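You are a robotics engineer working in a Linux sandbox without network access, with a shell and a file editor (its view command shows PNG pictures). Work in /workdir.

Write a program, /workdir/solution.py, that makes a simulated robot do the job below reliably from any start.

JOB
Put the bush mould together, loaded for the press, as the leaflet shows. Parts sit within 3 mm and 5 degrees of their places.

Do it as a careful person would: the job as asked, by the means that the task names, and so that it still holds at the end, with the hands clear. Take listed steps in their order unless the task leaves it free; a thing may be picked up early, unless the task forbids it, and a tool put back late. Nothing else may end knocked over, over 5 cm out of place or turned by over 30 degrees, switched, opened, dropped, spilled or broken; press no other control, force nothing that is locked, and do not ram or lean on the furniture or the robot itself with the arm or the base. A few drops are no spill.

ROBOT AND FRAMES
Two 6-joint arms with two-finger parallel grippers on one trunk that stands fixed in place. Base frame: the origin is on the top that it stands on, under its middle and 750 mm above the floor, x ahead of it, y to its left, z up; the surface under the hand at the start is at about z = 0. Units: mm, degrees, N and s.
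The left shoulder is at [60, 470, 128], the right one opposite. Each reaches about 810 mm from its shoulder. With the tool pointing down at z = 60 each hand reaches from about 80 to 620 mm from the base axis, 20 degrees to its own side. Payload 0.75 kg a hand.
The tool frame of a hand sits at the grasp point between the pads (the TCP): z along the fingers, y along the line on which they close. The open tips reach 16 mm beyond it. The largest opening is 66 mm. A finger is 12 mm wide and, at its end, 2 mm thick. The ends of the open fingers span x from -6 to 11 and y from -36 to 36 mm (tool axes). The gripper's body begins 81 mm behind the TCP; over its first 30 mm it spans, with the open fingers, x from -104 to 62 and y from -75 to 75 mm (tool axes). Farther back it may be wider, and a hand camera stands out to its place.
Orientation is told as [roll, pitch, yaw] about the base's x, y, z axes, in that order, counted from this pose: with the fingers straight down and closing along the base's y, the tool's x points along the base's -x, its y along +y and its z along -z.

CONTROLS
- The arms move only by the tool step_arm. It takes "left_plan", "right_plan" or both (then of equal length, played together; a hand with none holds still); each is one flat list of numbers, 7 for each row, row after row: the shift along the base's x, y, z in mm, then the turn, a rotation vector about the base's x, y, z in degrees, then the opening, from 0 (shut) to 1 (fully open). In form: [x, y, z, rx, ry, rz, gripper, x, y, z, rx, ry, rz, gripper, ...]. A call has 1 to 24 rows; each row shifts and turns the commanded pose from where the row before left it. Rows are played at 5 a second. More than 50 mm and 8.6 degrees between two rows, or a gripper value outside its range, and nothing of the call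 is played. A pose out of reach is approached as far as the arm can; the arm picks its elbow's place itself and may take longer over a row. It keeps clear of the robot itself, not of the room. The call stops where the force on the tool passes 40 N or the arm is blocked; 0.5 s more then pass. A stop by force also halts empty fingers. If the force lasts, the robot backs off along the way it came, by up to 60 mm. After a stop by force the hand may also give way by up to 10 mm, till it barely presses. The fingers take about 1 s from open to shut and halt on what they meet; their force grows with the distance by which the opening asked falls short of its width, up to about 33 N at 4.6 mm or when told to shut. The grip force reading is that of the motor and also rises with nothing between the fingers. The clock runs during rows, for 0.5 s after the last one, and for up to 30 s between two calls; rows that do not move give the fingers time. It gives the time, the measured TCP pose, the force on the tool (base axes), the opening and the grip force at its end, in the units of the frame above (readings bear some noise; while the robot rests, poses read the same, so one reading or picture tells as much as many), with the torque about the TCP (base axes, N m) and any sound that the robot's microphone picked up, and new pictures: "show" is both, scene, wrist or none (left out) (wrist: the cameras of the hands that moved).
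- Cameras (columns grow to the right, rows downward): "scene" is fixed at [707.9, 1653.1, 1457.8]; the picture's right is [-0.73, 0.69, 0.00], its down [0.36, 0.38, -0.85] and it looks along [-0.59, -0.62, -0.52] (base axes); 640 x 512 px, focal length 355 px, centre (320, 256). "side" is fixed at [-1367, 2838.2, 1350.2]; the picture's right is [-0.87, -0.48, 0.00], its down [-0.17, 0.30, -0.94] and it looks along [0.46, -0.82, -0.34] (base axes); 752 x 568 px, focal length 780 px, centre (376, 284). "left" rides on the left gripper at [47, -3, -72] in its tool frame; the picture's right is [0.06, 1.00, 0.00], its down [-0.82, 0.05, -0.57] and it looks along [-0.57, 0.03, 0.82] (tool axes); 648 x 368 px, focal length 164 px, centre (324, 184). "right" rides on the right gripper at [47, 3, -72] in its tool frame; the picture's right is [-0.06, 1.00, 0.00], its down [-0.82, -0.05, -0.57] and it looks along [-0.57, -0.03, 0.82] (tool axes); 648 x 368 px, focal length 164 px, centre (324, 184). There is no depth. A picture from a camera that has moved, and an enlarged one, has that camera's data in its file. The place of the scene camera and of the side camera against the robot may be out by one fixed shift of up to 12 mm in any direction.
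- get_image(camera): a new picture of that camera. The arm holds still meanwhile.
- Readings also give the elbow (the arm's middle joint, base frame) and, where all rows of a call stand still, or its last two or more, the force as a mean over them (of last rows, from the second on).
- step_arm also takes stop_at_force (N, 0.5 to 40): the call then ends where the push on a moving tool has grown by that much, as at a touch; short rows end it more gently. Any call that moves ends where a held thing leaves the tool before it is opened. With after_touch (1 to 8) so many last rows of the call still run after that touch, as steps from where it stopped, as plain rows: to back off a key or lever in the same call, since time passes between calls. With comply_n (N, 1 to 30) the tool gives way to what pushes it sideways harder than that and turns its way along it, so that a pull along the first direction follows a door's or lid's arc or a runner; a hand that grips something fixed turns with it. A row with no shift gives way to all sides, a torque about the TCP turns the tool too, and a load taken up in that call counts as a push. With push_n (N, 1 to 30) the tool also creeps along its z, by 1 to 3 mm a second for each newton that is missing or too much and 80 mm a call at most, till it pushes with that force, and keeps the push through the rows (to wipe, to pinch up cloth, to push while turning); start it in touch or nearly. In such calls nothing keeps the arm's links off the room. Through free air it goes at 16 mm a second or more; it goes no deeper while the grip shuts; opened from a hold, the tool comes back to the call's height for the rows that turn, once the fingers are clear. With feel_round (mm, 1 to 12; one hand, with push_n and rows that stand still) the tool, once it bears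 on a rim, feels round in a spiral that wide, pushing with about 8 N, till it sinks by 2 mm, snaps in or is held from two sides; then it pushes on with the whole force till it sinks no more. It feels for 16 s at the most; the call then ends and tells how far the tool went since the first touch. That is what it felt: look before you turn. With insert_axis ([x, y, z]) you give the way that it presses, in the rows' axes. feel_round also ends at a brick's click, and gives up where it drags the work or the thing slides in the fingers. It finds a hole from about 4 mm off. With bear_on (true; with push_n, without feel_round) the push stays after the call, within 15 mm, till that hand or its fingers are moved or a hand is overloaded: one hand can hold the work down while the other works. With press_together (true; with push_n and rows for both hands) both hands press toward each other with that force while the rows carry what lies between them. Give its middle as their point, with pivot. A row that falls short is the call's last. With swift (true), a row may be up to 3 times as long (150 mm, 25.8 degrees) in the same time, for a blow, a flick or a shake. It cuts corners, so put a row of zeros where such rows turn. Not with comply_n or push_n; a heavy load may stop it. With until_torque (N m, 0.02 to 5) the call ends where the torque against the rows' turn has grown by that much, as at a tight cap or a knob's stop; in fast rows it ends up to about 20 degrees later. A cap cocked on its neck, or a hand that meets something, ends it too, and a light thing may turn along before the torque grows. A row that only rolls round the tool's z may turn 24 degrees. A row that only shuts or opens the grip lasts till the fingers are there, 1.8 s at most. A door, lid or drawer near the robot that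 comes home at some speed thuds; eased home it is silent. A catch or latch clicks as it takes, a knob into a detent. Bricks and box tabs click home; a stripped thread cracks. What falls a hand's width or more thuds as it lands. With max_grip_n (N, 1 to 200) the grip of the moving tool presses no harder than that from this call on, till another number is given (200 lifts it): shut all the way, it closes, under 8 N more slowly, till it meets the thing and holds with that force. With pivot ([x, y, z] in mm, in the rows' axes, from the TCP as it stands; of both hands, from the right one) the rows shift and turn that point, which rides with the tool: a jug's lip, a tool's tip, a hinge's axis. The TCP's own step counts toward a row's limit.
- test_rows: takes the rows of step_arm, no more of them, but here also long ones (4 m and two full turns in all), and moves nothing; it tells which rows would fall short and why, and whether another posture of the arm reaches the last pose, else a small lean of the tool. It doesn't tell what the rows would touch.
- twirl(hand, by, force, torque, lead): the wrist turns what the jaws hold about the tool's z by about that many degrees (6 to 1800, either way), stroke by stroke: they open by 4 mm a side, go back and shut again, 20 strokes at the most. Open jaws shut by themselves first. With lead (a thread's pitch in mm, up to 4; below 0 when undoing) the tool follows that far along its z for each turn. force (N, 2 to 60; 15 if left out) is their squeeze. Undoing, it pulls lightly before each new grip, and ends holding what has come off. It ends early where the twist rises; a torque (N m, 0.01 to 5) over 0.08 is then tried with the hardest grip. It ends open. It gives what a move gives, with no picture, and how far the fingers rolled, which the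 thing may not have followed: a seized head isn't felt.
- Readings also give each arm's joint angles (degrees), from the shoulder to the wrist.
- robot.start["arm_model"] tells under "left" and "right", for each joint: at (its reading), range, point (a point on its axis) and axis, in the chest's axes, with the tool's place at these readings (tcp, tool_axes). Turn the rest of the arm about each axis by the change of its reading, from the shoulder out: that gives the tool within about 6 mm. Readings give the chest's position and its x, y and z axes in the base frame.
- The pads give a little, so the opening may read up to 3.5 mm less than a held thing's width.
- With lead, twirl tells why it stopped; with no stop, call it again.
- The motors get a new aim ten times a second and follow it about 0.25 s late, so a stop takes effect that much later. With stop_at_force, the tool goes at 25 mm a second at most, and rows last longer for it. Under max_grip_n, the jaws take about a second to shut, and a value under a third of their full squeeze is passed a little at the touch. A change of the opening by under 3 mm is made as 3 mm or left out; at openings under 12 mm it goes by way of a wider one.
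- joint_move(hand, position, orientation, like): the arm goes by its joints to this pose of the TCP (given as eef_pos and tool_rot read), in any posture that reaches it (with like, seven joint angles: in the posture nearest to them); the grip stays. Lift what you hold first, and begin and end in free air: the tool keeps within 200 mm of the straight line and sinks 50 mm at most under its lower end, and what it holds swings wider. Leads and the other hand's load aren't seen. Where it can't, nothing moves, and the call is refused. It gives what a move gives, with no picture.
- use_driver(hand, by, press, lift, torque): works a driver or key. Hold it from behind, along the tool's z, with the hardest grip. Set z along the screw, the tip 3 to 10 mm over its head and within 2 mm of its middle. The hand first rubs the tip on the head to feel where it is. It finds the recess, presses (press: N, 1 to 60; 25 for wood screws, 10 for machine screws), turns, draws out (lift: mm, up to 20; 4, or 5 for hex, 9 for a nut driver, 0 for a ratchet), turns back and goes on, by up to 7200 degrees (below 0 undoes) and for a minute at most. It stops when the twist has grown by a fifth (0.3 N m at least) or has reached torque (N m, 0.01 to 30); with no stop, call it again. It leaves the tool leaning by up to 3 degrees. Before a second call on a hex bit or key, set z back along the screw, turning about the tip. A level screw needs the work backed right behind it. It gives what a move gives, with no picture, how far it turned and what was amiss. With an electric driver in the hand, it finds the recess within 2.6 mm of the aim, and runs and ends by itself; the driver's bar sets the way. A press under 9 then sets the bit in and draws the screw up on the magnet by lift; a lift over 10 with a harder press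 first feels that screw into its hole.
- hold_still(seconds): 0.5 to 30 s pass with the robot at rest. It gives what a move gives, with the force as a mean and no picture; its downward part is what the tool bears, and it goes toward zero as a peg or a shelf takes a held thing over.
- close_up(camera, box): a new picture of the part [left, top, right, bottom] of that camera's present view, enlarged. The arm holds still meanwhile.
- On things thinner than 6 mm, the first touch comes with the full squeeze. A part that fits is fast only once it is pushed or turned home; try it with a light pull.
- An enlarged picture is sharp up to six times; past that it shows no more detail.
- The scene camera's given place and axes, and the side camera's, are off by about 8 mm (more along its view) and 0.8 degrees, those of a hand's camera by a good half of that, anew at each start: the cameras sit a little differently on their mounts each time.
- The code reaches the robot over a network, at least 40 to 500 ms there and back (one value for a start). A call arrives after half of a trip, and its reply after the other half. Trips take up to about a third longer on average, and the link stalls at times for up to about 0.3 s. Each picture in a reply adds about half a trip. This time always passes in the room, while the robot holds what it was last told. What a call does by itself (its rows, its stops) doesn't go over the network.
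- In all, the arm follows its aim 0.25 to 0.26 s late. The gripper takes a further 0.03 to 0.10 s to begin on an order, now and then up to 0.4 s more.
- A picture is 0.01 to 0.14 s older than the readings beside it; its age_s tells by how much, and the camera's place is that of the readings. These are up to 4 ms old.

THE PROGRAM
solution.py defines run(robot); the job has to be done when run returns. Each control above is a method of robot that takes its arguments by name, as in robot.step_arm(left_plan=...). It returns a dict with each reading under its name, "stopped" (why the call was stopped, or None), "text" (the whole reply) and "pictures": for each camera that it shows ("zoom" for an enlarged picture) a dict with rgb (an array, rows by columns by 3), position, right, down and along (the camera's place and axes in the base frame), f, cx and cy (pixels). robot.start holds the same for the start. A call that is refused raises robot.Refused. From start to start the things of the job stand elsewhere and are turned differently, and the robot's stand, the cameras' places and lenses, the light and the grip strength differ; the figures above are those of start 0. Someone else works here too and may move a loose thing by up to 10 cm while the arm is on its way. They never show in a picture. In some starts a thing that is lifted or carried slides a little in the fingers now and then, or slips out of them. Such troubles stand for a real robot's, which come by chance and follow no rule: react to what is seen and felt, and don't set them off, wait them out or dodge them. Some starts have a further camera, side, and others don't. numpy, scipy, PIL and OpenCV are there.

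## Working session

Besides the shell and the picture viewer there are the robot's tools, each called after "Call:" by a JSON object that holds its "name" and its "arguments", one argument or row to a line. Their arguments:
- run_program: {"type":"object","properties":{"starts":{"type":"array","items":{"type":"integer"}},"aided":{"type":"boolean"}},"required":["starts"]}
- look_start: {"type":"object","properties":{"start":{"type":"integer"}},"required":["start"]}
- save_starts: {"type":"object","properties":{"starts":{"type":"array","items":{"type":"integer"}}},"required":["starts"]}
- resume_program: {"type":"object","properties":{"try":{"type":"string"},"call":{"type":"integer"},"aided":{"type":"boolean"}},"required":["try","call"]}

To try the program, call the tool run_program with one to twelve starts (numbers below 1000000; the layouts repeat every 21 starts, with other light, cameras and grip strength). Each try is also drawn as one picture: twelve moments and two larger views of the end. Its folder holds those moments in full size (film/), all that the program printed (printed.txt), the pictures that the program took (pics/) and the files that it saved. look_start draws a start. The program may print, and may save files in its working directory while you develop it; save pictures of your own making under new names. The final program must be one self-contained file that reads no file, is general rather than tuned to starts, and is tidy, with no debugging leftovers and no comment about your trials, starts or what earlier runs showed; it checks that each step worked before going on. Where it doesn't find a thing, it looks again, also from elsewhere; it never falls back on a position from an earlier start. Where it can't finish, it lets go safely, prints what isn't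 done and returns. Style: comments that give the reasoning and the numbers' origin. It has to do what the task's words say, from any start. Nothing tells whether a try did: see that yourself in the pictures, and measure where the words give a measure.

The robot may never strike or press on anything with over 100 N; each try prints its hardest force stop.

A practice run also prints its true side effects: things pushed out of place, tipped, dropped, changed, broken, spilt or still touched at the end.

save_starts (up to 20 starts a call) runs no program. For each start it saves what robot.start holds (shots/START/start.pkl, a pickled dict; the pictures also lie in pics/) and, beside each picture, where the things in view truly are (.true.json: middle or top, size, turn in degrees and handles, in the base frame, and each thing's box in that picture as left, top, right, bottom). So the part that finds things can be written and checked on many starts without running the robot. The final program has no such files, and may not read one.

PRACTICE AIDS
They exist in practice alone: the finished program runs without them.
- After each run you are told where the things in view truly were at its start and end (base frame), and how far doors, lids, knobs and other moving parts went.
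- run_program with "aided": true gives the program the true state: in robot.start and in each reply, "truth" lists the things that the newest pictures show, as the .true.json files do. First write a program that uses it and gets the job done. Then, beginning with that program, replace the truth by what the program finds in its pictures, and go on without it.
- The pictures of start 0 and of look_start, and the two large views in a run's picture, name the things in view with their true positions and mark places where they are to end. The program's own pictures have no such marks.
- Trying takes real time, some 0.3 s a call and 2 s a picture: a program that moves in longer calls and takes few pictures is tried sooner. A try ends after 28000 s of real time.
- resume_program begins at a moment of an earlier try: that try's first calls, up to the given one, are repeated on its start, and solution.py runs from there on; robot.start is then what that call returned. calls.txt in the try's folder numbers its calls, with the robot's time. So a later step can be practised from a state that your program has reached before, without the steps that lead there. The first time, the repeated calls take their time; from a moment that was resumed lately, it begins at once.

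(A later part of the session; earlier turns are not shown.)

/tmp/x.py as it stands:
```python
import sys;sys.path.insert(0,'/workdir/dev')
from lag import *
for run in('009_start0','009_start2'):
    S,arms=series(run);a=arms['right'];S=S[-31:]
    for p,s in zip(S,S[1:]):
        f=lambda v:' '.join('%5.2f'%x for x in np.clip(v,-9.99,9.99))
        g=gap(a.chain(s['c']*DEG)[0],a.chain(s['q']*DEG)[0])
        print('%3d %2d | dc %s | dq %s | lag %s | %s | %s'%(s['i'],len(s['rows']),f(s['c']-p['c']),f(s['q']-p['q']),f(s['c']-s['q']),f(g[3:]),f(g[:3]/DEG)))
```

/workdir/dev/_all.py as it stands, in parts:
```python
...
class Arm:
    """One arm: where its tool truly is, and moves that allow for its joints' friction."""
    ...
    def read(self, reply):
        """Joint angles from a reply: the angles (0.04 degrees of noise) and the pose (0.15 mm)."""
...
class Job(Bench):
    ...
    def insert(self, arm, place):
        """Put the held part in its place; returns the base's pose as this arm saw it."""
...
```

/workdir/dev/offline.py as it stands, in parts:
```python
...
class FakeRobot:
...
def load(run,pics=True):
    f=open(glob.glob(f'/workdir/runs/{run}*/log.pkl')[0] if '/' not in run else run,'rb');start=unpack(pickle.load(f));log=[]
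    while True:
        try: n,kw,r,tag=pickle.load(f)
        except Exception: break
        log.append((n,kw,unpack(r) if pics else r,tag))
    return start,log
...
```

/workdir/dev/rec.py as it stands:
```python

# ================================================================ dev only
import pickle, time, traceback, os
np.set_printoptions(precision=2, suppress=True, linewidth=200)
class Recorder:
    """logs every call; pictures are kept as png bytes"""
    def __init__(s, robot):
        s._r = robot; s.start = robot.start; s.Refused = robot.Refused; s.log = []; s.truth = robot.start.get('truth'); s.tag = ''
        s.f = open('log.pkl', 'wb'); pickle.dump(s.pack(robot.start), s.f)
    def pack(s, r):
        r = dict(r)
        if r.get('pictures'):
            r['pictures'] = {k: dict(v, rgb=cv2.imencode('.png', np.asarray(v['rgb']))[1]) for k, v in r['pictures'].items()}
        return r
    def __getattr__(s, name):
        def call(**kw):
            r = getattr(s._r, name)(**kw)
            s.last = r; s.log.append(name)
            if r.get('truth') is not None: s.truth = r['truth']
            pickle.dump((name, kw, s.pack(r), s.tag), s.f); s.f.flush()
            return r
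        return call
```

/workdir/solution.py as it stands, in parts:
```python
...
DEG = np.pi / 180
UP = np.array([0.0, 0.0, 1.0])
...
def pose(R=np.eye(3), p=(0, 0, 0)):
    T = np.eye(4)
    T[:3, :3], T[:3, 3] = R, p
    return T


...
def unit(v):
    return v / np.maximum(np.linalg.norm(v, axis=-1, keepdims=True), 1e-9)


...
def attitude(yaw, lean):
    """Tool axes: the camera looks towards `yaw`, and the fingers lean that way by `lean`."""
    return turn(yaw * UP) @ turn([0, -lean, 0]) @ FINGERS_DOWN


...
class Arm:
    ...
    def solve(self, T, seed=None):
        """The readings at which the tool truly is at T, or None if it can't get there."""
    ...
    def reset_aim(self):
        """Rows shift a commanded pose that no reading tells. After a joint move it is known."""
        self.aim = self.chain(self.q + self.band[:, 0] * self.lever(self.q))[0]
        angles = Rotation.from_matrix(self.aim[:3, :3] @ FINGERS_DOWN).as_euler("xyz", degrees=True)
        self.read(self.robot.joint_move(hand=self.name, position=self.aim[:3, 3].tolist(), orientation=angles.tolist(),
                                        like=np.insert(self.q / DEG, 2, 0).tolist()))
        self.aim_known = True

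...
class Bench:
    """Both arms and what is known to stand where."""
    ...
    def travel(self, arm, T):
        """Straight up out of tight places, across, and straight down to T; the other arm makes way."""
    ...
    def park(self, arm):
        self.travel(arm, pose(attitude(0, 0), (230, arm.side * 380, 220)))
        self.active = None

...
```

```bash
cd /workdir/dev && sed -i "s/('009_start0','009_start2')/('010_start5','010_start7','010_start12')/" /tmp/x.py && python3 /tmp/x.py
```

```text
 71  2 | dc  0.03  0.17 -0.02 -0.00 -0.15  0.03 | dq -0.00  0.04 -0.07 -0.00  0.02 -0.00 | lag -0.00 -0.34 -0.91  0.09  0.19  0.29 |  0.69  1.99  7.90 |  0.97 -0.41 -0.27
 73  2 | dc  0.03  0.17 -0.02 -0.00 -0.15  0.03 | dq  0.05  0.05 -0.01  0.01 -0.04  0.12 | lag -0.02 -0.22 -0.92  0.07  0.08  0.19 |  1.06  2.29  6.83 |  0.97 -0.42 -0.20
 75  2 | dc  0.03  0.17 -0.02 -0.00 -0.15  0.03 | dq  0.05  0.05 -0.02  0.01 -0.28  0.08 | lag -0.03 -0.10 -0.92  0.07  0.21  0.14 |  1.04  1.82  5.73 |  0.75 -0.31 -0.16
 77  2 | dc  0.03  0.17 -0.03 -0.00 -0.15  0.03 | dq  0.01  0.43  0.00  0.00 -0.03 -0.00 | lag -0.01 -0.36 -0.94  0.06  0.09  0.17 |  1.06  2.35  8.24 |  1.10 -0.49 -0.18
 79  2 | dc  0.03  0.17 -0.03 -0.00 -0.15  0.03 | dq  0.00  0.29 -0.20 -0.02  0.00 -0.00 | lag  0.02 -0.47 -0.77  0.08 -0.06  0.20 |  0.74  2.52  8.45 |  1.19 -0.52 -0.18
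 81  2 | dc  0.03  0.18 -0.03 -0.00 -0.15  0.03 | dq  0.06  0.08 -0.01  0.02 -0.30  0.03 | lag -0.01 -0.38 -0.80  0.07  0.10  0.20 |  0.82  1.98  7.68 |  0.98 -0.43 -0.20
 83  2 | dc  0.03  0.18 -0.03 -0.00 -0.14  0.03 | dq  0.02  0.05 -0.07  0.00 -0.30  0.06 | lag  0.00 -0.26 -0.76  0.06  0.25  0.17 |  0.46  1.47  6.39 |  0.71 -0.29 -0.15
 85  2 | dc  0.03  0.18 -0.04 -0.00 -0.14  0.03 | dq  0.14  0.31  0.06 -0.01 -0.08  0.11 | lag -0.10 -0.39 -0.86  0.08  0.19  0.08 |  1.59  1.52  8.15 |  0.98 -0.41 -0.17
 87  2 | dc  0.03  0.18 -0.04 -0.00 -0.14  0.03 | dq  0.02  0.18 -0.08 -0.02 -0.02  0.01 | lag -0.09 -0.39 -0.82  0.09  0.07  0.10 |  1.53  1.87  7.95 |  1.05 -0.43 -0.18
 89  2 | dc  0.03  0.18 -0.04 -0.00 -0.14  0.03 | dq -0.02  0.18  0.02  0.02 -0.28 -0.01 | lag -0.04 -0.39 -0.88  0.08  0.21  0.14 |  1.01  1.83  8.26 |  0.97 -0.41 -0.17
 91  2 | dc  0.03  0.18 -0.05 -0.00 -0.14  0.03 | dq  0.02  0.05 -0.03 -0.02 -0.12  0.01 | lag -0.02 -0.26 -0.89  0.10  0.20  0.16 |  0.86  2.02  7.09 |  0.89 -0.35 -0.17
 93  2 | dc  0.03  0.19 -0.05 -0.00 -0.14  0.03 | dq -0.03  0.13 -0.01  0.04 -0.11 -0.01 | lag  0.04 -0.20 -0.94  0.06  0.17  0.21 |  0.58  2.43  6.79 |  0.88 -0.39 -0.16
 95  2 | dc  0.03  0.19 -0.05 -0.00 -0.13  0.03 | dq  0.01  0.12  0.02  0.00 -0.17  0.00 | lag  0.06 -0.13 -1.02  0.06  0.20  0.23 |  0.47  2.64  6.51 |  0.86 -0.37 -0.16
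 97  2 | dc  0.03  0.19 -0.06 -0.00 -0.13  0.03 | dq  0.02  0.16 -0.03 -0.04 -0.13  0.01 | lag  0.07 -0.10 -1.04  0.09  0.21  0.25 |  0.31  2.82  6.41 |  0.87 -0.34 -0.17
 99  2 | dc  0.03  0.19 -0.06 -0.00 -0.13  0.03 | dq  0.16  0.21  0.02 -0.00  0.00  0.12 | lag -0.05 -0.13 -1.13  0.10  0.07  0.15 |  1.68  3.00  7.05 |  1.09 -0.44 -0.20
101  6 | dc  0.03  0.19 -0.06 -0.00 -0.13  0.03 | dq  0.00  0.11 -0.09  0.02 -0.16  0.00 | lag -0.02 -0.04 -1.10  0.07  0.11  0.18 |  1.42  2.89  6.13 |  0.95 -0.40 -0.20
103  6 | dc  0.03  0.19 -0.07 -0.00 -0.13  0.03 | dq  0.03  0.25  0.01 -0.04 -0.32  0.01 | lag -0.02 -0.10 -1.17  0.11  0.30  0.20 |  1.11  2.62  7.07 |  0.92 -0.34 -0.20
105  6 | dc  0.03  0.19 -0.07 -0.00 -0.12  0.03 | dq  0.05  0.34 -0.12 -0.01 -0.20  0.07 | lag -0.04 -0.25 -1.12  0.12  0.37  0.15 |  1.08  2.21  8.23 |  0.94 -0.34 -0.18
107  6 | dc  0.03  0.20 -0.07  0.00 -0.12  0.03 | dq -0.02  0.08  0.00  0.02 -0.11 -0.01 | lag  0.01 -0.13 -1.20  0.11  0.36  0.19 |  0.83  2.63  7.48 |  0.90 -0.34 -0.17
109  6 | dc  0.03  0.20 -0.08  0.00 -0.12  0.03 | dq  0.01  0.53 -0.29  0.00 -0.07  0.00 | lag  0.03 -0.46 -0.99  0.10  0.31  0.22 |  0.48  2.36  9.53 |  1.05 -0.41 -0.17
111  6 | dc  0.03  0.20 -0.08  0.00 -0.12  0.03 | dq  0.05  0.19 -0.10 -0.01  0.00  0.02 | lag  0.01 -0.45 -0.97  0.11  0.19  0.22 |  0.76  2.66  9.33 |  1.14 -0.45 -0.20
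113  6 | dc  0.03  0.20 -0.08  0.00 -0.12  0.03 | dq -0.01  0.24 -0.28  0.02 -0.02 -0.00 | lag  0.05 -0.48 -0.77  0.09  0.09  0.25 |  0.36  2.53  8.65 |  1.07 -0.44 -0.19
115  6 | dc  0.03  0.20 -0.09  0.00 -0.12  0.03 | dq  0.03  0.10 -0.01 -0.02 -0.21  0.01 | lag  0.06 -0.38 -0.85  0.11  0.19  0.27 |  0.22  2.48  8.04 |  0.97 -0.37 -0.20
117  6 | dc  0.03  0.20 -0.09  0.00 -0.11  0.03 | dq  0.14  0.22  0.00 -0.07 -0.28  0.06 | lag -0.05 -0.39 -0.94  0.17  0.35  0.23 |  0.81  1.94  8.69 |  0.95 -0.28 -0.26
119  6 | dc  0.03  0.21 -0.09  0.00 -0.11  0.03 | dq -0.00  0.03 -0.02  0.01 -0.20  0.05 | lag -0.02 -0.21 -1.01  0.17  0.44  0.21 |  0.49  1.95  7.35 |  0.77 -0.20 -0.21
121  2 | dc  0.00  0.01 -0.01  0.00  0.00  0.00 | dq  0.00  0.03  0.01  0.04 -0.00 -0.05 | lag -0.02 -0.24 -1.03  0.13  0.44  0.26 |  0.66  1.96  7.69 |  0.79 -0.25 -0.26
123  2 | dc  0.00  0.01 -0.01  0.00  0.00  0.00 | dq -0.00  0.24 -0.02 -0.04 -0.05  0.04 | lag -0.01 -0.47 -1.02  0.17  0.49  0.22 |  0.48  1.96  9.90 |  0.97 -0.30 -0.21
125  2 | dc  0.00  0.01 -0.01  0.00  0.00  0.00 | dq  0.00  0.06 -0.10  0.00  0.03  0.00 | lag -0.02 -0.52 -0.94  0.17  0.46  0.22 |  0.43  1.80  9.96 |  0.96 -0.30 -0.21
127  2 | dc  0.00  0.01 -0.01  0.00  0.00  0.00 | dq  0.01  0.01 -0.00 -0.01 -0.01 -0.04 | lag -0.03 -0.53 -0.94  0.17  0.47  0.26 |  0.50  1.74  9.99 |  0.96 -0.29 -0.27
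129  2 | dc  0.00  0.01 -0.01  0.00  0.00  0.00 | dq  0.00  0.03 -0.07  0.00  0.02  0.00 | lag -0.03 -0.56 -0.88  0.17  0.45  0.26 |  0.47  1.63  9.97 |  0.95 -0.29 -0.27
 71  2 | dc  0.04  0.19 -0.08 -0.00 -0.11  0.03 | dq  0.00  0.35 -0.39 -0.02 -0.04 -0.00 | lag  0.14 -0.09 -1.37  0.08  0.54  0.02 | -0.86  1.74  7.88 |  0.83 -0.41  0.16
 73  2 | dc  0.04  0.20 -0.09 -0.00 -0.11  0.03 | dq  0.02  0.54 -0.72  0.03  0.11  0.02 | lag  0.16 -0.43 -0.74  0.05  0.31  0.04 | -1.26  1.26  8.05 |  0.76 -0.40  0.15
 75  2 | dc  0.04  0.20 -0.10 -0.00 -0.10  0.03 | dq  0.04  0.12  0.42 -0.02 -0.37  0.06 | lag  0.15 -0.34 -1.26  0.06  0.58  0.01 | -1.10  1.46  9.89 |  0.91 -0.47  0.18
 77  2 | dc  0.04  0.21 -0.12 -0.00 -0.10  0.03 | dq  0.01  0.03  0.10  0.00 -0.13  0.00 | lag  0.18 -0.17 -1.48  0.06  0.61  0.04 | -1.17  1.95  9.23 |  0.92 -0.48  0.18
 79  2 | dc  0.04  0.22 -0.13 -0.00 -0.09  0.03 | dq  0.04  0.27 -0.61  0.01  0.11  0.03 | lag  0.17 -0.23 -1.00  0.05  0.42  0.04 | -1.27  1.57  7.37 |  0.72 -0.37  0.16
 81  2 | dc  0.04  0.22 -0.14 -0.00 -0.08  0.03 | dq  0.01  0.01  0.01  0.00 -0.00  0.00 | lag  0.20 -0.02 -1.15  0.04  0.34  0.07 | -1.20  2.23  6.03 |  0.73 -0.38  0.16
 83  2 | dc  0.04  0.23 -0.15 -0.00 -0.08  0.03 | dq  0.06  0.20  0.10 -0.01 -0.38  0.08 | lag  0.17  0.01 -1.40  0.05  0.64  0.03 | -1.21  1.69  7.03 |  0.67 -0.34  0.18
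 85  2 | dc  0.04  0.23 -0.16 -0.00 -0.07  0.03 | dq  0.02  0.03  0.01  0.00 -0.01  0.01 | lag  0.19  0.22 -1.57  0.05  0.58  0.05 | -1.07  2.27  5.86 |  0.69 -0.36  0.17
 87  2 | dc  0.04  0.24 -0.18 -0.00 -0.06  0.03 | dq  0.06  0.54 -0.43 -0.01 -0.02  0.08 | lag  0.16 -0.08 -1.32  0.05  0.54  0.01 | -1.03  1.81  7.53 |  0.76 -0.39  0.19
 89  2 | dc  0.04  0.25 -0.19 -0.00 -0.06  0.03 | dq  0.02 -0.04  0.55  0.02 -0.45  0.00 | lag  0.18  0.21 -2.06  0.03  0.93  0.04 | -0.99  2.12  8.45 |  0.80 -0.44  0.19
 91  2 | dc  0.04  0.26 -0.21 -0.00 -0.05  0.03 | dq  0.09  0.56 -0.83  0.03  0.19  0.05 | lag  0.13 -0.09 -1.44  0.00  0.70  0.02 | -0.74  1.35  8.30 |  0.72 -0.42  0.14
 93  2 | dc  0.04  0.26 -0.23 -0.00 -0.04  0.03 | dq  0.03  0.29 -0.31 -0.04 -0.01  0.06 | lag  0.14 -0.11 -1.36  0.04  0.66 -0.01 | -0.95  1.40  8.09 |  0.72 -0.38  0.18
 95  2 | dc  0.04  0.27 -0.24 -0.00 -0.03  0.03 | dq  0.02  0.14  0.51  0.02 -0.31  0.00 | lag  0.15  0.03 -2.11  0.03  0.94  0.02 | -0.62  2.10  9.99 |  1.00 -0.57  0.17
 97  2 | dc  0.04  0.28 -0.26 -0.00 -0.02  0.03 | dq -0.00  0.26  0.28 -0.01 -0.30 -0.01 | lag  0.19  0.05 -2.66  0.03  1.22  0.07 | -0.82  2.57  9.99 |  1.21 -0.68  0.17
 99  2 | dc  0.04  0.29 -0.29 -0.00 -0.01  0.03 | dq  0.01 -0.08 -0.08  0.01 -0.07  0.01 | lag  0.22  0.43 -2.87  0.02  1.28  0.10 | -0.97  2.81  9.99 |  1.00 -0.57  0.17
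101  6 | dc  0.04  0.31 -0.31 -0.00  0.00  0.03 | dq  0.06  0.99 -2.01 -0.02  0.68  0.05 | lag  0.19 -0.26 -1.17  0.04  0.61  0.09 | -1.50  1.51  8.57 |  0.72 -0.38  0.14
103  6 | dc  0.03  0.32 -0.34 -0.00  0.02  0.04 | dq -0.02  0.31  1.70  0.09 -0.92  0.07 | lag  0.24 -0.24 -3.20 -0.05  1.54  0.05 | -0.83  2.98  9.99 |  1.62 -1.01  0.24
105  6 | dc  0.03  0.34 -0.37 -0.00  0.03  0.04 | dq  0.03  0.10 -0.90 -0.03  0.30 -0.02 | lag  0.25 -0.01 -2.67 -0.02  1.27  0.11 | -1.22  2.63  9.99 |  1.20 -0.73  0.18
107  6 | dc  0.03  0.36 -0.41 -0.00  0.05  0.04 | dq  0.09 -0.09  0.43 -0.00 -0.35  0.04 | lag  0.19  0.44 -3.51 -0.02  1.68  0.11 | -0.54  2.69  9.99 |  1.19 -0.73  0.14
109  6 | dc  0.03  0.38 -0.46 -0.00  0.08  0.04 | dq  0.02  0.11 -0.82  0.03  0.17  0.07 | lag  0.21  0.71 -3.15 -0.05  1.58  0.08 | -0.96  2.11  8.94 |  0.71 -0.49  0.18
111  6 | dc  0.03  0.41 -0.51  0.00  0.11  0.04 | dq  0.04  1.02 -1.71 -0.05  0.66  0.03 | lag  0.20  0.10 -1.95 -0.00  1.03  0.09 | -1.36  1.60  9.00 |  0.71 -0.42  0.15
113  6 | dc  0.03  0.45 -0.59  0.00  0.14  0.04 | dq  0.04  0.61 -0.66  0.00  0.25  0.07 | lag  0.19 -0.07 -1.88 -0.01  0.92  0.05 | -1.15  1.79  9.99 |  0.88 -0.53  0.17
115  6 | dc  0.03  0.50 -0.70  0.00  0.20  0.04 | dq  0.03  0.12  0.68  0.02 -0.47  0.00 | lag  0.20  0.31 -3.26 -0.02  1.59  0.09 | -0.82  2.36  9.99 |  1.17 -0.72  0.16
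117  6 | dc  0.03  0.60 -0.89  0.00  0.30  0.05 | dq -0.00  0.15  1.51  0.03 -0.93  0.02 | lag  0.23  0.76 -5.67 -0.05  2.81  0.12 | -0.42  3.51  9.99 |  1.78 -1.11  0.21
119  6 | dc  0.03  0.83 -1.37  0.00  0.54  0.06 | dq  0.04 -0.15 -0.80 -0.04  0.26 -0.02 | lag  0.23  1.74 -6.24 -0.00  3.09  0.19 | -0.79  3.03  9.99 |  1.20 -0.73  0.15
121  2 | dc  0.00  0.08 -0.15  0.00  0.07  0.00 | dq  0.00  0.02 -0.04  0.00  0.00  0.00 | lag  0.22  1.79 -6.35 -0.01  3.16  0.19 | -0.78  2.98  9.99 |  1.19 -0.72  0.15
123  2 | dc  0.00  0.09 -0.17  0.00  0.08  0.00 | dq -0.01 -0.07 -0.18  0.00  0.01 -0.00 | lag  0.24  1.95 -6.34 -0.01  3.24  0.20 | -1.13  2.65  9.99 |  0.97 -0.60  0.16
125  2 | dc  0.00  0.10 -0.19  0.00  0.10  0.00 | dq  0.00  0.03 -0.07  0.00  0.02  0.00 | lag  0.23  2.02 -6.46 -0.01  3.31  0.20 | -1.13  2.58  9.99 |  0.95 -0.59  0.16
127  2 | dc  0.00  0.12 -0.23  0.00  0.12  0.01 | dq  0.01 -0.00  0.00  0.00  0.00  0.00 | lag  0.23  2.14 -6.69 -0.01  3.42  0.20 | -1.06  2.58  9.99 |  0.96 -0.59  0.16
129  2 | dc  0.00  0.16 -0.32  0.00  0.16  0.01 | dq -0.00  0.02 -0.05  0.02 -0.02  0.00 | lag  0.23  2.29 -6.97 -0.03  3.60  0.21 | -1.10  2.43  9.99 |  0.90 -0.59  0.16
 71  2 | dc  0.03  0.21 -0.11  0.00 -0.10  0.04 | dq  0.02 -0.01  0.40  0.03 -0.49  0.12 | lag  0.13 -1.03  0.10  0.27 -0.17  0.09 | -1.74  1.30  9.61 |  1.09 -0.28  0.11
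 73  2 | dc  0.03  0.21 -0.11  0.00 -0.09  0.04 | dq  0.06  0.16 -0.10 -0.03  0.03  0.03 | lag  0.10 -0.98  0.09  0.30 -0.29  0.10 | -1.37  1.63  9.17 |  1.18 -0.29  0.08
 75  2 | dc  0.03  0.22 -0.12  0.00 -0.09  0.04 | dq  0.04  0.01 -0.00  0.01 -0.01  0.02 | lag  0.09 -0.77 -0.04  0.30 -0.37  0.11 | -1.02  2.10  7.76 |  1.18 -0.30  0.06
 77  2 | dc  0.03  0.22 -0.13  0.00 -0.09  0.04 | dq  0.05 -0.02  0.44  0.00 -0.59  0.09 | lag  0.07 -0.53 -0.61  0.29  0.13  0.06 | -1.07  1.68  8.31 |  1.03 -0.22  0.07
 79  2 | dc  0.03  0.22 -0.14  0.00 -0.08  0.04 | dq  0.05  0.12 -0.05  0.02  0.06  0.03 | lag  0.06 -0.43 -0.70  0.27 -0.00  0.07 | -0.54  2.19  7.79 |  1.13 -0.29  0.05
 81  2 | dc  0.03  0.23 -0.15  0.00 -0.08  0.04 | dq  0.02  0.29 -0.22 -0.02 -0.02  0.01 | lag  0.07 -0.49 -0.63  0.29 -0.06  0.10 | -0.68  2.31  8.05 |  1.18 -0.30  0.04
 83  2 | dc  0.03  0.23 -0.16  0.00 -0.07  0.04 | dq  0.01  0.43 -0.55  0.03  0.05  0.01 | lag  0.09 -0.69 -0.24  0.27 -0.18  0.13 | -1.00  1.94  8.01 |  1.10 -0.29  0.03
 85  2 | dc  0.03  0.24 -0.17  0.00 -0.07  0.04 | dq  0.01  0.00  0.09 -0.01 -0.22  0.01 | lag  0.11 -0.45 -0.50  0.28 -0.03  0.16 | -1.21  2.15  6.99 |  1.00 -0.22  0.02
 87  2 | dc  0.03  0.24 -0.18  0.00 -0.06  0.04 | dq  0.04  0.11 -0.03  0.02 -0.15  0.12 | lag  0.11 -0.31 -0.66  0.26  0.06  0.07 | -1.10  2.15  6.45 |  0.93 -0.20  0.09
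 89  2 | dc  0.03  0.25 -0.19  0.00 -0.05  0.04 | dq  0.03 -0.02  0.32 -0.04 -0.35 -0.03 | lag  0.11 -0.04 -1.17  0.30  0.36  0.14 | -1.19  2.38  6.38 |  0.90 -0.14  0.02
 91  2 | dc  0.03  0.26 -0.21  0.00 -0.05  0.03 | dq  0.04  0.19 -0.02  0.03 -0.02  0.13 | lag  0.10  0.02 -1.36  0.27  0.33  0.04 | -0.76  2.76  6.69 |  1.02 -0.23  0.10
 93  2 | dc  0.03  0.26 -0.22  0.00 -0.04  0.03 | dq  0.03  0.12  0.21 -0.04 -0.28 -0.03 | lag  0.10  0.17 -1.79  0.31  0.57  0.11 | -0.80  2.98  7.42 |  1.08 -0.21  0.03
 95  2 | dc  0.03  0.27 -0.23  0.00 -0.03  0.03 | dq  0.05  0.02  0.00  0.01 -0.01  0.12 | lag  0.09  0.42 -2.03  0.30  0.55  0.02 | -0.37  3.44  6.09 |  1.08 -0.22  0.11
 97  2 | dc  0.03  0.28 -0.25  0.00 -0.03  0.03 | dq  0.14  0.65 -0.41  0.02  0.02  0.07 | lag -0.02  0.05 -1.86  0.28  0.50 -0.02 |  0.54  2.79  8.99 |  1.30 -0.35  0.04
 99  2 | dc  0.03  0.28 -0.26 -0.00 -0.02  0.03 | dq  0.03 -0.00  0.01  0.02 -0.19  0.12 | lag -0.01  0.33 -2.13  0.27  0.67 -0.11 |  0.51  2.77  7.55 |  1.12 -0.28  0.12
101  6 | dc  0.03  0.29 -0.28 -0.00 -0.01  0.03 | dq  0.10  1.16 -1.49 -0.02  0.46  0.04 | lag -0.08 -0.53 -0.92  0.29  0.20 -0.11 |  0.57  1.60  9.99 |  1.24 -0.32  0.08
103  6 | dc  0.03  0.30 -0.30 -0.00 -0.00  0.03 | dq -0.00  0.04  0.08 -0.00 -0.18 -0.05 | lag -0.04 -0.28 -1.29  0.29  0.37 -0.03 |  0.38  1.96  9.36 |  1.20 -0.29  0.03
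105  6 | dc  0.03  0.31 -0.32 -0.00  0.01  0.03 | dq  0.01 -0.04  0.94  0.03 -0.78  0.03 | lag -0.03  0.07 -2.55  0.27  1.15 -0.03 |  0.39  2.24  9.99 |  1.30 -0.36 -0.00
107  6 | dc  0.03  0.32 -0.34 -0.00  0.02  0.03 | dq  0.00  0.42 -1.25  0.01  0.67  0.03 | lag  0.00 -0.03 -1.64  0.26  0.50 -0.03 |  0.20  2.37  8.63 |  1.15 -0.30  0.06
109  6 | dc  0.03  0.33 -0.36 -0.00  0.03  0.03 | dq -0.00  0.84 -1.31 -0.00  0.45 -0.01 | lag  0.03 -0.54 -0.69  0.26  0.08  0.01 | -0.36  1.99  8.88 |  1.13 -0.30  0.08
111  6 | dc  0.03  0.35 -0.39 -0.00  0.04  0.03 | dq  0.04  0.56 -0.64 -0.02  0.15  0.02 | lag  0.02 -0.75 -0.43  0.28 -0.02  0.02 | -0.38  1.85  9.74 |  1.20 -0.31  0.06
113  6 | dc  0.03  0.36 -0.42 -0.00  0.06  0.03 | dq  0.06  1.04 -1.33  0.01  0.41  0.07 | lag -0.01 -1.43  0.47  0.27 -0.38 -0.02 | -0.30  1.21  9.99 |  1.30 -0.37  0.09
115  6 | dc  0.03  0.38 -0.46 -0.00  0.08  0.03 | dq  0.01 -0.21  2.78 -0.01 -1.54  0.06 | lag  0.01 -0.84 -2.76  0.28  1.24 -0.06 |  0.39  3.21  9.99 |  2.23 -0.82  0.06
117  6 | dc  0.03  0.40 -0.50 -0.00  0.10  0.03 | dq  0.01  0.49 -2.62  0.02  1.16  0.01 | lag  0.03 -0.93 -0.64  0.26  0.18 -0.04 | -0.39  1.83  9.99 |  1.36 -0.40  0.12
119  6 | dc  0.03  0.43 -0.55 -0.00  0.13  0.02 | dq -0.02 -0.00  0.62 -0.01 -0.45  0.00 | lag  0.08 -0.50 -1.82  0.27  0.76 -0.02 | -0.66  2.63  9.99 |  1.52 -0.47  0.12
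121  2 | dc  0.00  0.02 -0.04 -0.00  0.02 -0.00 | dq  0.00  0.02 -0.08  0.00  0.03  0.00 | lag  0.08 -0.50 -1.78  0.27  0.75 -0.02 | -0.66  2.56  9.99 |  1.49 -0.46  0.12
123  2 | dc  0.00  0.02 -0.04 -0.00  0.02 -0.00 | dq  0.04  0.11 -1.01 -0.00  0.57 -0.00 | lag  0.04 -0.59 -0.81  0.27  0.19 -0.02 | -0.49  2.02  9.99 |  1.19 -0.31  0.11
125  2 | dc  0.00  0.02 -0.04 -0.00  0.02 -0.00 | dq  0.00  0.01 -0.00  0.00 -0.01  0.00 | lag  0.04 -0.58 -0.84  0.27  0.22 -0.02 | -0.48  1.99  9.99 |  1.19 -0.31  0.11
127  2 | dc  0.00  0.02 -0.04 -0.00  0.02 -0.00 | dq -0.01  0.03 -0.08  0.02  0.00 -0.00 | lag  0.05 -0.59 -0.80  0.25  0.24 -0.02 | -0.54  1.86  9.99 |  1.14 -0.31  0.11
129  2 | dc  0.00  0.02 -0.04 -0.00  0.02 -0.00 | dq  0.01  0.03 -0.03  0.00  0.00  0.01 | lag  0.04 -0.59 -0.81  0.25  0.25 -0.03 | -0.46  1.79  9.99 |  1.14 -0.31  0.10
```

```bash
cd /workdir && cat > dev/tail_noise2.py <<'EOF'
def run(robot):
    robot = Recorder(robot); b = Bench(robot)
    for a in b.arms: a.reset_aim(); b.park(a)
    a = b.arms[1]; a.limits[0, 2] = 5 * DEG
    out = unit(np.array([0.4, 0.9, 0])); side = np.cross(UP, out)
    for r in np.arange(480, 600, 0.5):
        T = pose(attitude(np.arctan2(out[1], out[0]), 0), (*(a.shoulder + r * out)[:2], 140)); q = a.solve(T)
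        if q is not None and q[2] < 17 * DEG: break
    b.travel(a, T); print(a.q / DEG)
    def go(tag, n, row, rows=1, rest=2, **kw):
        robot.tag = tag
        for k in range(n):
            s = (-1) ** k
            robot.step_arm(right_plan=np.ravel([np.r_[s * np.array(row), 1]] * rows + [[0, 0, 0, 0, 0, 0, 1]] * rest).tolist(), **kw)
    Z = np.zeros(3)
    go('zero', 20, np.r_[Z, Z])
    go('tiny', 40, np.r_[0.01 * side, Z])
    go('half', 40, np.r_[0.5 * side, Z])
    go('three', 40, np.r_[3 * side, Z])
    go('zero2', 10, np.r_[Z, Z])
    go('turn', 40, np.r_[Z, 0, 0, 0.5])
    go('norest', 40, np.r_[3 * side, Z], rest=0)
    go('five', 40, np.r_[0.6 * side, Z], rows=5)
    go('twenty', 30, np.r_[20 * side, Z], rest=3)
    go('force', 30, np.r_[3 * side, Z], stop_at_force=40)
    go('pivot', 30, np.r_[Z, 0.3 * out], pivot=[0, 0, 500])
    b.park(a)
EOF
cat src/[0-9]*.py dev/rec.py dev/tail_noise2.py > solution.py
```

```text
(no output)
```

Call:
{"name": "run_program", "arguments": {
  "starts": [0,3]
}}

```text
start 0: the program crashed; ended at 8 s after 4 calls; force stops 0; side effects: none; picture: runs/013_start0/film.png
truly, at the start (base frame, mm): mould base middle [268.0, -50.0, 12.0], turned -80.0 degrees; guide pin middle [410.0, 88.0, 50.0], turned -94.0 degrees; guide pin middle [396.0, -119.0, 50.0], turned -94.0 degrees; core pin middle [470.0, -133.0, 20.0], turned -92.0 degrees; inner tube middle [340.0, 299.0, 12.0], turned -71.0 degrees; outer shell middle [485.0, 271.0, 12.0], turned -179.0 degrees; inner tube middle [297.0, 267.0, 12.0], turned -11.0 degrees; outer shell middle [276.0, 205.0, 12.0], turned 104.0 degrees; core pin middle [139.0, -224.0, 20.0], turned 111.0 degrees; inner tube middle [245.0, 309.0,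 12.0], turned 106.0 degrees; outer shell middle [151.0, 333.0, 12.0], turned 77.0 degrees; cavity plate middle [136.0, -80.0, 12.0], turned -77.0 degrees; pot plate middle [337.0, -285.0, 10.0], turned -90.0 degrees; rubber charge middle [354.0, 251.0, 6.0], turned 177.0 degrees; rubber charge middle [366.0, 162.0, 6.0], turned -98.0 degrees; plunger plate middle [439.0, -367.0, 11.0], turned 101.0 degrees
truly, at the end (base frame, mm): mould base middle [268.0, -50.0, 12.0], turned -80.0 degrees; guide pin middle [410.0, 88.0, 50.0], turned -94.0 degrees; guide pin middle [396.0, -119.0, 50.0], turned -94.0 degrees; core pin middle [470.0, -133.0, 20.0], turned -92.0 degrees; inner tube middle [340.0, 299.0, 12.0], turned -71.0 degrees; outer shell middle [485.0, 271.0, 12.0], turned -179.0 degrees; inner tube middle [297.0, 267.0, 12.0], turned -11.0 degrees; outer shell middle [276.0, 205.0, 12.0], turned 104.0 degrees; core pin middle [139.0, -224.0, 20.0], turned 111.0 degrees; inner tube middle [245.0, 309.0, 12.0], turned 106.0 degrees; outer shell middle [151.0, 333.0, 12.0], turned 77.0 degrees; cavity plate middle [136.0, -80.0, 12.0], turned -77.0 degrees; pot plate middle [337.0, -285.0, 10.0], turned -90.0 degrees; rubber charge middle [354.0, 251.0, 6.0], turned 177.0 degrees; rubber charge middle [366.0, 162.0, 6.0], turned -98.0 degrees; plunger plate middle [439.0, -367.0, 11.0], turned 101.0 degrees
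Traceback (most recent call last):
  File "solution.py", line 1684, in run
    b.travel(a, T); print(a.q / DEG)
    ~~~~~~~~^^^^^^
  File "solution.py", line 1052, in travel
    out, down = climb(arm, arm.q, room), climb(arm, arm.reach(T), room)[::-1]
                                                    ~~~~~~~~~^^^
  File "solution.py", line 788, in reach
    raise Trouble("a pose is out of the %s arm's reach" % self.name)
<run_path>.Trouble: a pose is out of the right arm's reach

start 3: the program crashed; ended at 9 s after 4 calls; force stops 0; side effects: none; picture: runs/013_start3/film.png
truly, at the start (base frame, mm): mould base middle [307.0, -39.0, 12.0], turned -80.0 degrees; guide pin middle [415.0, 74.0, 50.0], turned -90.0 degrees; guide pin middle [415.0, -134.0, 50.0], turned -90.0 degrees; core pin middle [278.0, 242.0, 20.0], turned -14.0 degrees; inner tube middle [395.0, 128.0, 12.0], turned 54.0 degrees; outer shell middle [324.0, 161.0, 12.0], turned 5.0 degrees; core pin middle [280.0, 150.0, 20.0], turned -66.0 degrees; inner tube middle [389.0, 200.0, 12.0], turned 102.0 degrees; outer shell middle [141.0, 4.0, 12.0], turned -147.0 degrees; core pin middle [80.0, -8.0, 20.0], turned -7.0 degrees; inner tube middle [470.0, 18.0, 12.0], turned 174.0 degrees; outer shell middle [193.0, 147.0, 12.0], turned 12.0 degrees; cavity plate middle [130.0, -224.0, 12.0], turned -175.0 degrees; pot plate middle [338.0, -404.0, 10.0], turned 88.0 degrees; rubber charge middle [347.0, 287.0, 6.0], turned 108.0 degrees; rubber charge middle [185.0, 77.0, 6.0], turned 50.0 degrees
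truly, at the end (base frame, mm): mould base middle [307.0, -39.0, 12.0], turned -80.0 degrees; guide pin middle [415.0, 74.0, 50.0], turned -90.0 degrees; guide pin middle [415.0, -134.0, 50.0], turned -90.0 degrees; core pin middle [278.0, 242.0, 20.0], turned -14.0 degrees; inner tube middle [395.0, 128.0, 12.0], turned 54.0 degrees; outer shell middle [324.0, 161.0, 12.0], turned 5.0 degrees; core pin middle [280.0, 150.0, 20.0], turned -66.0 degrees; inner tube middle [389.0, 200.0, 12.0], turned 102.0 degrees; outer shell middle [141.0, 4.0, 12.0], turned -147.0 degrees; core pin middle [80.0, -8.0, 20.0], turned -7.0 degrees; inner tube middle [470.0, 18.0, 12.0], turned 174.0 degrees; outer shell middle [193.0, 147.0, 12.0], turned 12.0 degrees; cavity plate middle [130.0, -224.0, 12.0], turned -175.0 degrees; pot plate middle [338.0, -404.0, 10.0], turned 88.0 degrees; rubber charge middle [347.0, 287.0, 6.0], turned 108.0 degrees; rubber charge middle [185.0, 77.0, 6.0], turned 50.0 degrees
Traceback (most recent call last):
  File "solution.py", line 1684, in run
    b.travel(a, T); print(a.q / DEG)
    ~~~~~~~~^^^^^^
  File "solution.py", line 1052, in travel
    out, down = climb(arm, arm.q, room), climb(arm, arm.reach(T), room)[::-1]
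                                                    ~~~~~~~~~^^^
  File "solution.py", line 788, in reach
    raise Trouble("a pose is out of the %s arm's reach" % self.name)
<run_path>.Trouble: a pose is out of the right arm's reach
```

```bash
cd /workdir && python3 - <<'EOF'
s=open('dev/tail_noise2.py').read()
s=s.replace("np.arange(480, 600, 0.5)","np.arange(400, 600, 0.5)").replace("140)); q","160)); q")
open('dev/tail_noise2.py','w').write(s)
import sys;sys.path.insert(0,'dev')
from offline import *
start=pickle.load(open('shots/0/start.pkl','rb'));a=Arm(FakeRobot(start),'right');a.limits[0,2]=5*DEG
out = unit(np.array([0.4, 0.9, 0]))
for r in np.arange(400,600,5):
    T = pose(attitude(np.arctan2(out[1], out[0]), 0), (*(a.shoulder + r * out)[:2], 160)); q = a.solve(T)
    print(r,None if q is None else q/DEG)
EOF
```

```text
400 [66.05  8.89 91.73 -0.   79.41 -0.05]
405 [66.05  9.83 90.46 -0.   79.76 -0.05]
410 [66.05 10.77 89.16 -0.   80.11 -0.05]
415 [66.05 11.72 87.84 -0.   80.49 -0.05]
420 [66.05 12.67 86.5  -0.   80.88 -0.05]
425 [66.05 13.63 85.13 -0.   81.29 -0.05]
430 [66.05 14.6  83.73 -0.   81.72 -0.05]
435 [66.05 15.57 82.31 -0.   82.16 -0.05]
440 [66.05 16.56 80.86 -0.   82.63 -0.05]
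445 [66.05 17.55 79.38 -0.   83.11 -0.05]
450 [66.05 18.56 77.87 -0.   83.62 -0.05]
455 [66.05 19.58 76.32 -0.   84.15 -0.05]
460 [66.05 20.61 74.73 -0.   84.7  -0.05]
465 [66.05 21.66 73.11 -0.   85.27 -0.05]
470 [66.05 22.73 71.44 -0.   85.87 -0.05]
475 [66.05 23.82 69.72 -0.   86.5  -0.05]
480 [66.05 24.92 67.96 -0.   87.16 -0.05]
485 [66.05 26.06 66.14 -0.   87.85 -0.05]
490 [66.05 27.21 64.25 -0.   88.58 -0.05]
495 [66.05 28.4  62.3  -0.   89.34 -0.05]
500 [66.05 29.62 60.28 -0.   90.14 -0.05]
505 [66.05 30.88 58.17 -0.   91.   -0.05]
510 [66.05 32.19 55.96 -0.   91.9  -0.05]
515 [66.05 33.54 53.64 -0.   92.86 -0.05]
520 [66.05 34.96 51.18 -0.   93.9  -0.05]
525 [66.05 36.46 48.57 -0.   95.02 -0.05]
530 [66.05 38.05 45.76 -0.   96.24 -0.05]
535 [66.05 39.75 42.71 -0.   97.58 -0.05]
540 [66.05 41.62 39.33 -0.   99.09 -0.05]
545 [ 66.05  43.71  35.49  -0.   100.84  -0.05]
550 [ 66.05  46.16  30.92  -0.   102.96  -0.05]
555 [ 66.05  49.32  24.91  -0.   105.81  -0.05]
560 None
565 None
570 None
575 None
580 None
585 None
590 None
595 None
```

```bash
cd /workdir && python3 - <<'EOF'
s=open('dev/tail_noise2.py').read()
s=s.replace("q[2] < 17 * DEG","q[2] < 24 * DEG")
open('dev/tail_noise2.py','w').write(s)
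import sys;sys.path.insert(0,'dev')
from offline import *
start=pickle.load(open('shots/0/start.pkl','rb'));a=Arm(FakeRobot(start),'right');a.limits[0,2]=5*DEG
out = unit(np.array([0.4, 0.9, 0]))
for r in np.arange(554,560,.5):
    T = pose(attitude(np.arctan2(out[1], out[0]), 0), (*(a.shoulder + r * out)[:2], 160)); q = a.solve(T)
    print(r,None if q is None else q/DEG)
EOF
cat src/[0-9]*.py dev/rec.py dev/tail_noise2.py > solution.py
```

```text
554.0 [ 66.05  48.59  26.31  -0.   105.15  -0.05]
554.5 [ 66.05  48.95  25.63  -0.   105.47  -0.05]
555.0 [ 66.05  49.32  24.91  -0.   105.81  -0.05]
555.5 [ 66.05  49.71  24.16  -0.   106.18  -0.05]
556.0 [ 66.05  50.12  23.36  -0.   106.56  -0.05]
556.5 [ 66.05  50.56  22.5   -0.   106.98  -0.05]
557.0 [ 66.05  51.04  21.58  -0.   107.43  -0.05]
557.5 [ 66.05  51.56  20.56  -0.   107.92  -0.05]
558.0 [ 66.05  52.15  19.42  -0.   108.48  -0.05]
558.5 [ 66.05  52.83  18.08  -0.   109.13  -0.05]
559.0 None
559.5 None
```

Call:
{"name": "run_program", "arguments": {
  "starts": [0,3],
  "aided": true
}}

```text
start 0: the program ran to its end; ended at 500 s after 366 calls; force stops 0; side effects: none; picture: runs/014_start0/film.png
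truly, at the start (base frame, mm): mould base middle [268.0, -50.0, 12.0], turned -80.0 degrees; guide pin middle [410.0, 88.0, 50.0], turned -94.0 degrees; guide pin middle [396.0, -119.0, 50.0], turned -94.0 degrees; core pin middle [470.0, -133.0, 20.0], turned -92.0 degrees; inner tube middle [340.0, 299.0, 12.0], turned -71.0 degrees; outer shell middle [485.0, 271.0, 12.0], turned -179.0 degrees; inner tube middle [297.0, 267.0, 12.0], turned -11.0 degrees; outer shell middle [276.0, 205.0, 12.0], turned 104.0 degrees; core pin middle [139.0, -224.0, 20.0], turned 111.0 degrees; inner tube middle [245.0, 309.0, 12.0], turned 106.0 degrees; outer shell middle [151.0, 333.0, 12.0], turned 77.0 degrees; cavity plate middle [136.0, -80.0, 12.0], turned -77.0 degrees; pot plate middle [337.0, -285.0, 10.0], turned -90.0 degrees; rubber charge middle [354.0, 251.0, 6.0], turned 177.0 degrees; rubber charge middle [366.0, 162.0, 6.0], turned -98.0 degrees; plunger plate middle [439.0, -367.0, 11.0], turned 101.0 degrees
truly, at the end (base frame, mm): mould base middle [268.0, -50.0, 12.0], turned -80.0 degrees; guide pin middle [410.0, 88.0, 50.0], turned -94.0 degrees; guide pin middle [396.0, -119.0, 50.0], turned -94.0 degrees; core pin middle [470.0, -133.0, 20.0], turned -92.0 degrees; inner tube middle [340.0, 299.0, 12.0], turned -71.0 degrees; outer shell middle [485.0, 271.0, 12.0], turned -179.0 degrees; inner tube middle [297.0, 267.0, 12.0], turned -11.0 degrees; outer shell middle [276.0, 205.0, 12.0], turned 104.0 degrees; core pin middle [139.0, -224.0, 20.0], turned 111.0 degrees; inner tube middle [245.0, 309.0, 12.0], turned 106.0 degrees; outer shell middle [151.0, 333.0, 12.0], turned 77.0 degrees; cavity plate middle [136.0, -80.0, 12.0], turned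 -77.0 degrees; pot plate middle [337.0, -285.0, 10.0], turned -90.0 degrees; rubber charge middle [354.0, 251.0, 6.0], turned 177.0 degrees; rubber charge middle [366.0, 162.0, 6.0], turned -98.0 degrees; plunger plate middle [439.0, -367.0, 11.0], turned 101.0 degrees
[ 66.24  48.67  25.99  -0.3  105.32   0.3 ]

start 3: the program ran to its end; ended at 569 s after 366 calls; force stops 0; side effects: none; picture: runs/014_start3/film.png
truly, at the start (base frame, mm): mould base middle [307.0, -39.0, 12.0], turned -80.0 degrees; guide pin middle [415.0, 74.0, 50.0], turned -90.0 degrees; guide pin middle [415.0, -134.0, 50.0], turned -90.0 degrees; core pin middle [278.0, 242.0, 20.0], turned -14.0 degrees; inner tube middle [395.0, 128.0, 12.0], turned 54.0 degrees; outer shell middle [324.0, 161.0, 12.0], turned 5.0 degrees; core pin middle [280.0, 150.0, 20.0], turned -66.0 degrees; inner tube middle [389.0, 200.0, 12.0], turned 102.0 degrees; outer shell middle [141.0, 4.0, 12.0], turned -147.0 degrees; core pin middle [80.0, -8.0, 20.0], turned -7.0 degrees; inner tube middle [470.0, 18.0, 12.0], turned 174.0 degrees; outer shell middle [193.0, 147.0, 12.0], turned 12.0 degrees; cavity plate middle [130.0, -224.0, 12.0], turned -175.0 degrees; pot plate middle [338.0, -404.0, 10.0], turned 88.0 degrees; rubber charge middle [347.0, 287.0, 6.0], turned 108.0 degrees; rubber charge middle [185.0, 77.0, 6.0], turned 50.0 degrees
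truly, at the end (base frame, mm): mould base middle [307.0, -39.0, 12.0], turned -80.0 degrees; guide pin middle [415.0, 74.0, 50.0], turned -90.0 degrees; guide pin middle [415.0, -134.0, 50.0], turned -90.0 degrees; core pin middle [278.0, 242.0, 20.0], turned -14.0 degrees; inner tube middle [395.0, 128.0, 12.0], turned 54.0 degrees; outer shell middle [324.0, 161.0, 12.0], turned 5.0 degrees; core pin middle [280.0, 150.0, 20.0], turned -66.0 degrees; inner tube middle [389.0, 200.0, 12.0], turned 102.0 degrees; outer shell middle [141.0, 4.0, 12.0], turned -147.0 degrees; core pin middle [80.0, -8.0, 20.0], turned -7.0 degrees; inner tube middle [470.0, 18.0, 12.0], turned 174.0 degrees; outer shell middle [193.0, 147.0, 12.0], turned 12.0 degrees; cavity plate middle [130.0, -224.0, 12.0], turned -175.0 degrees; pot plate middle [338.0, -404.0, 10.0], turned 88.0 degrees; rubber charge middle [347.0, 287.0, 6.0], turned 108.0 degrees; rubber charge middle [185.0, 77.0, 6.0], turned 50.0 degrees
[ 65.53  49.81  22.91  -0.1  107.01  -0.63]
```

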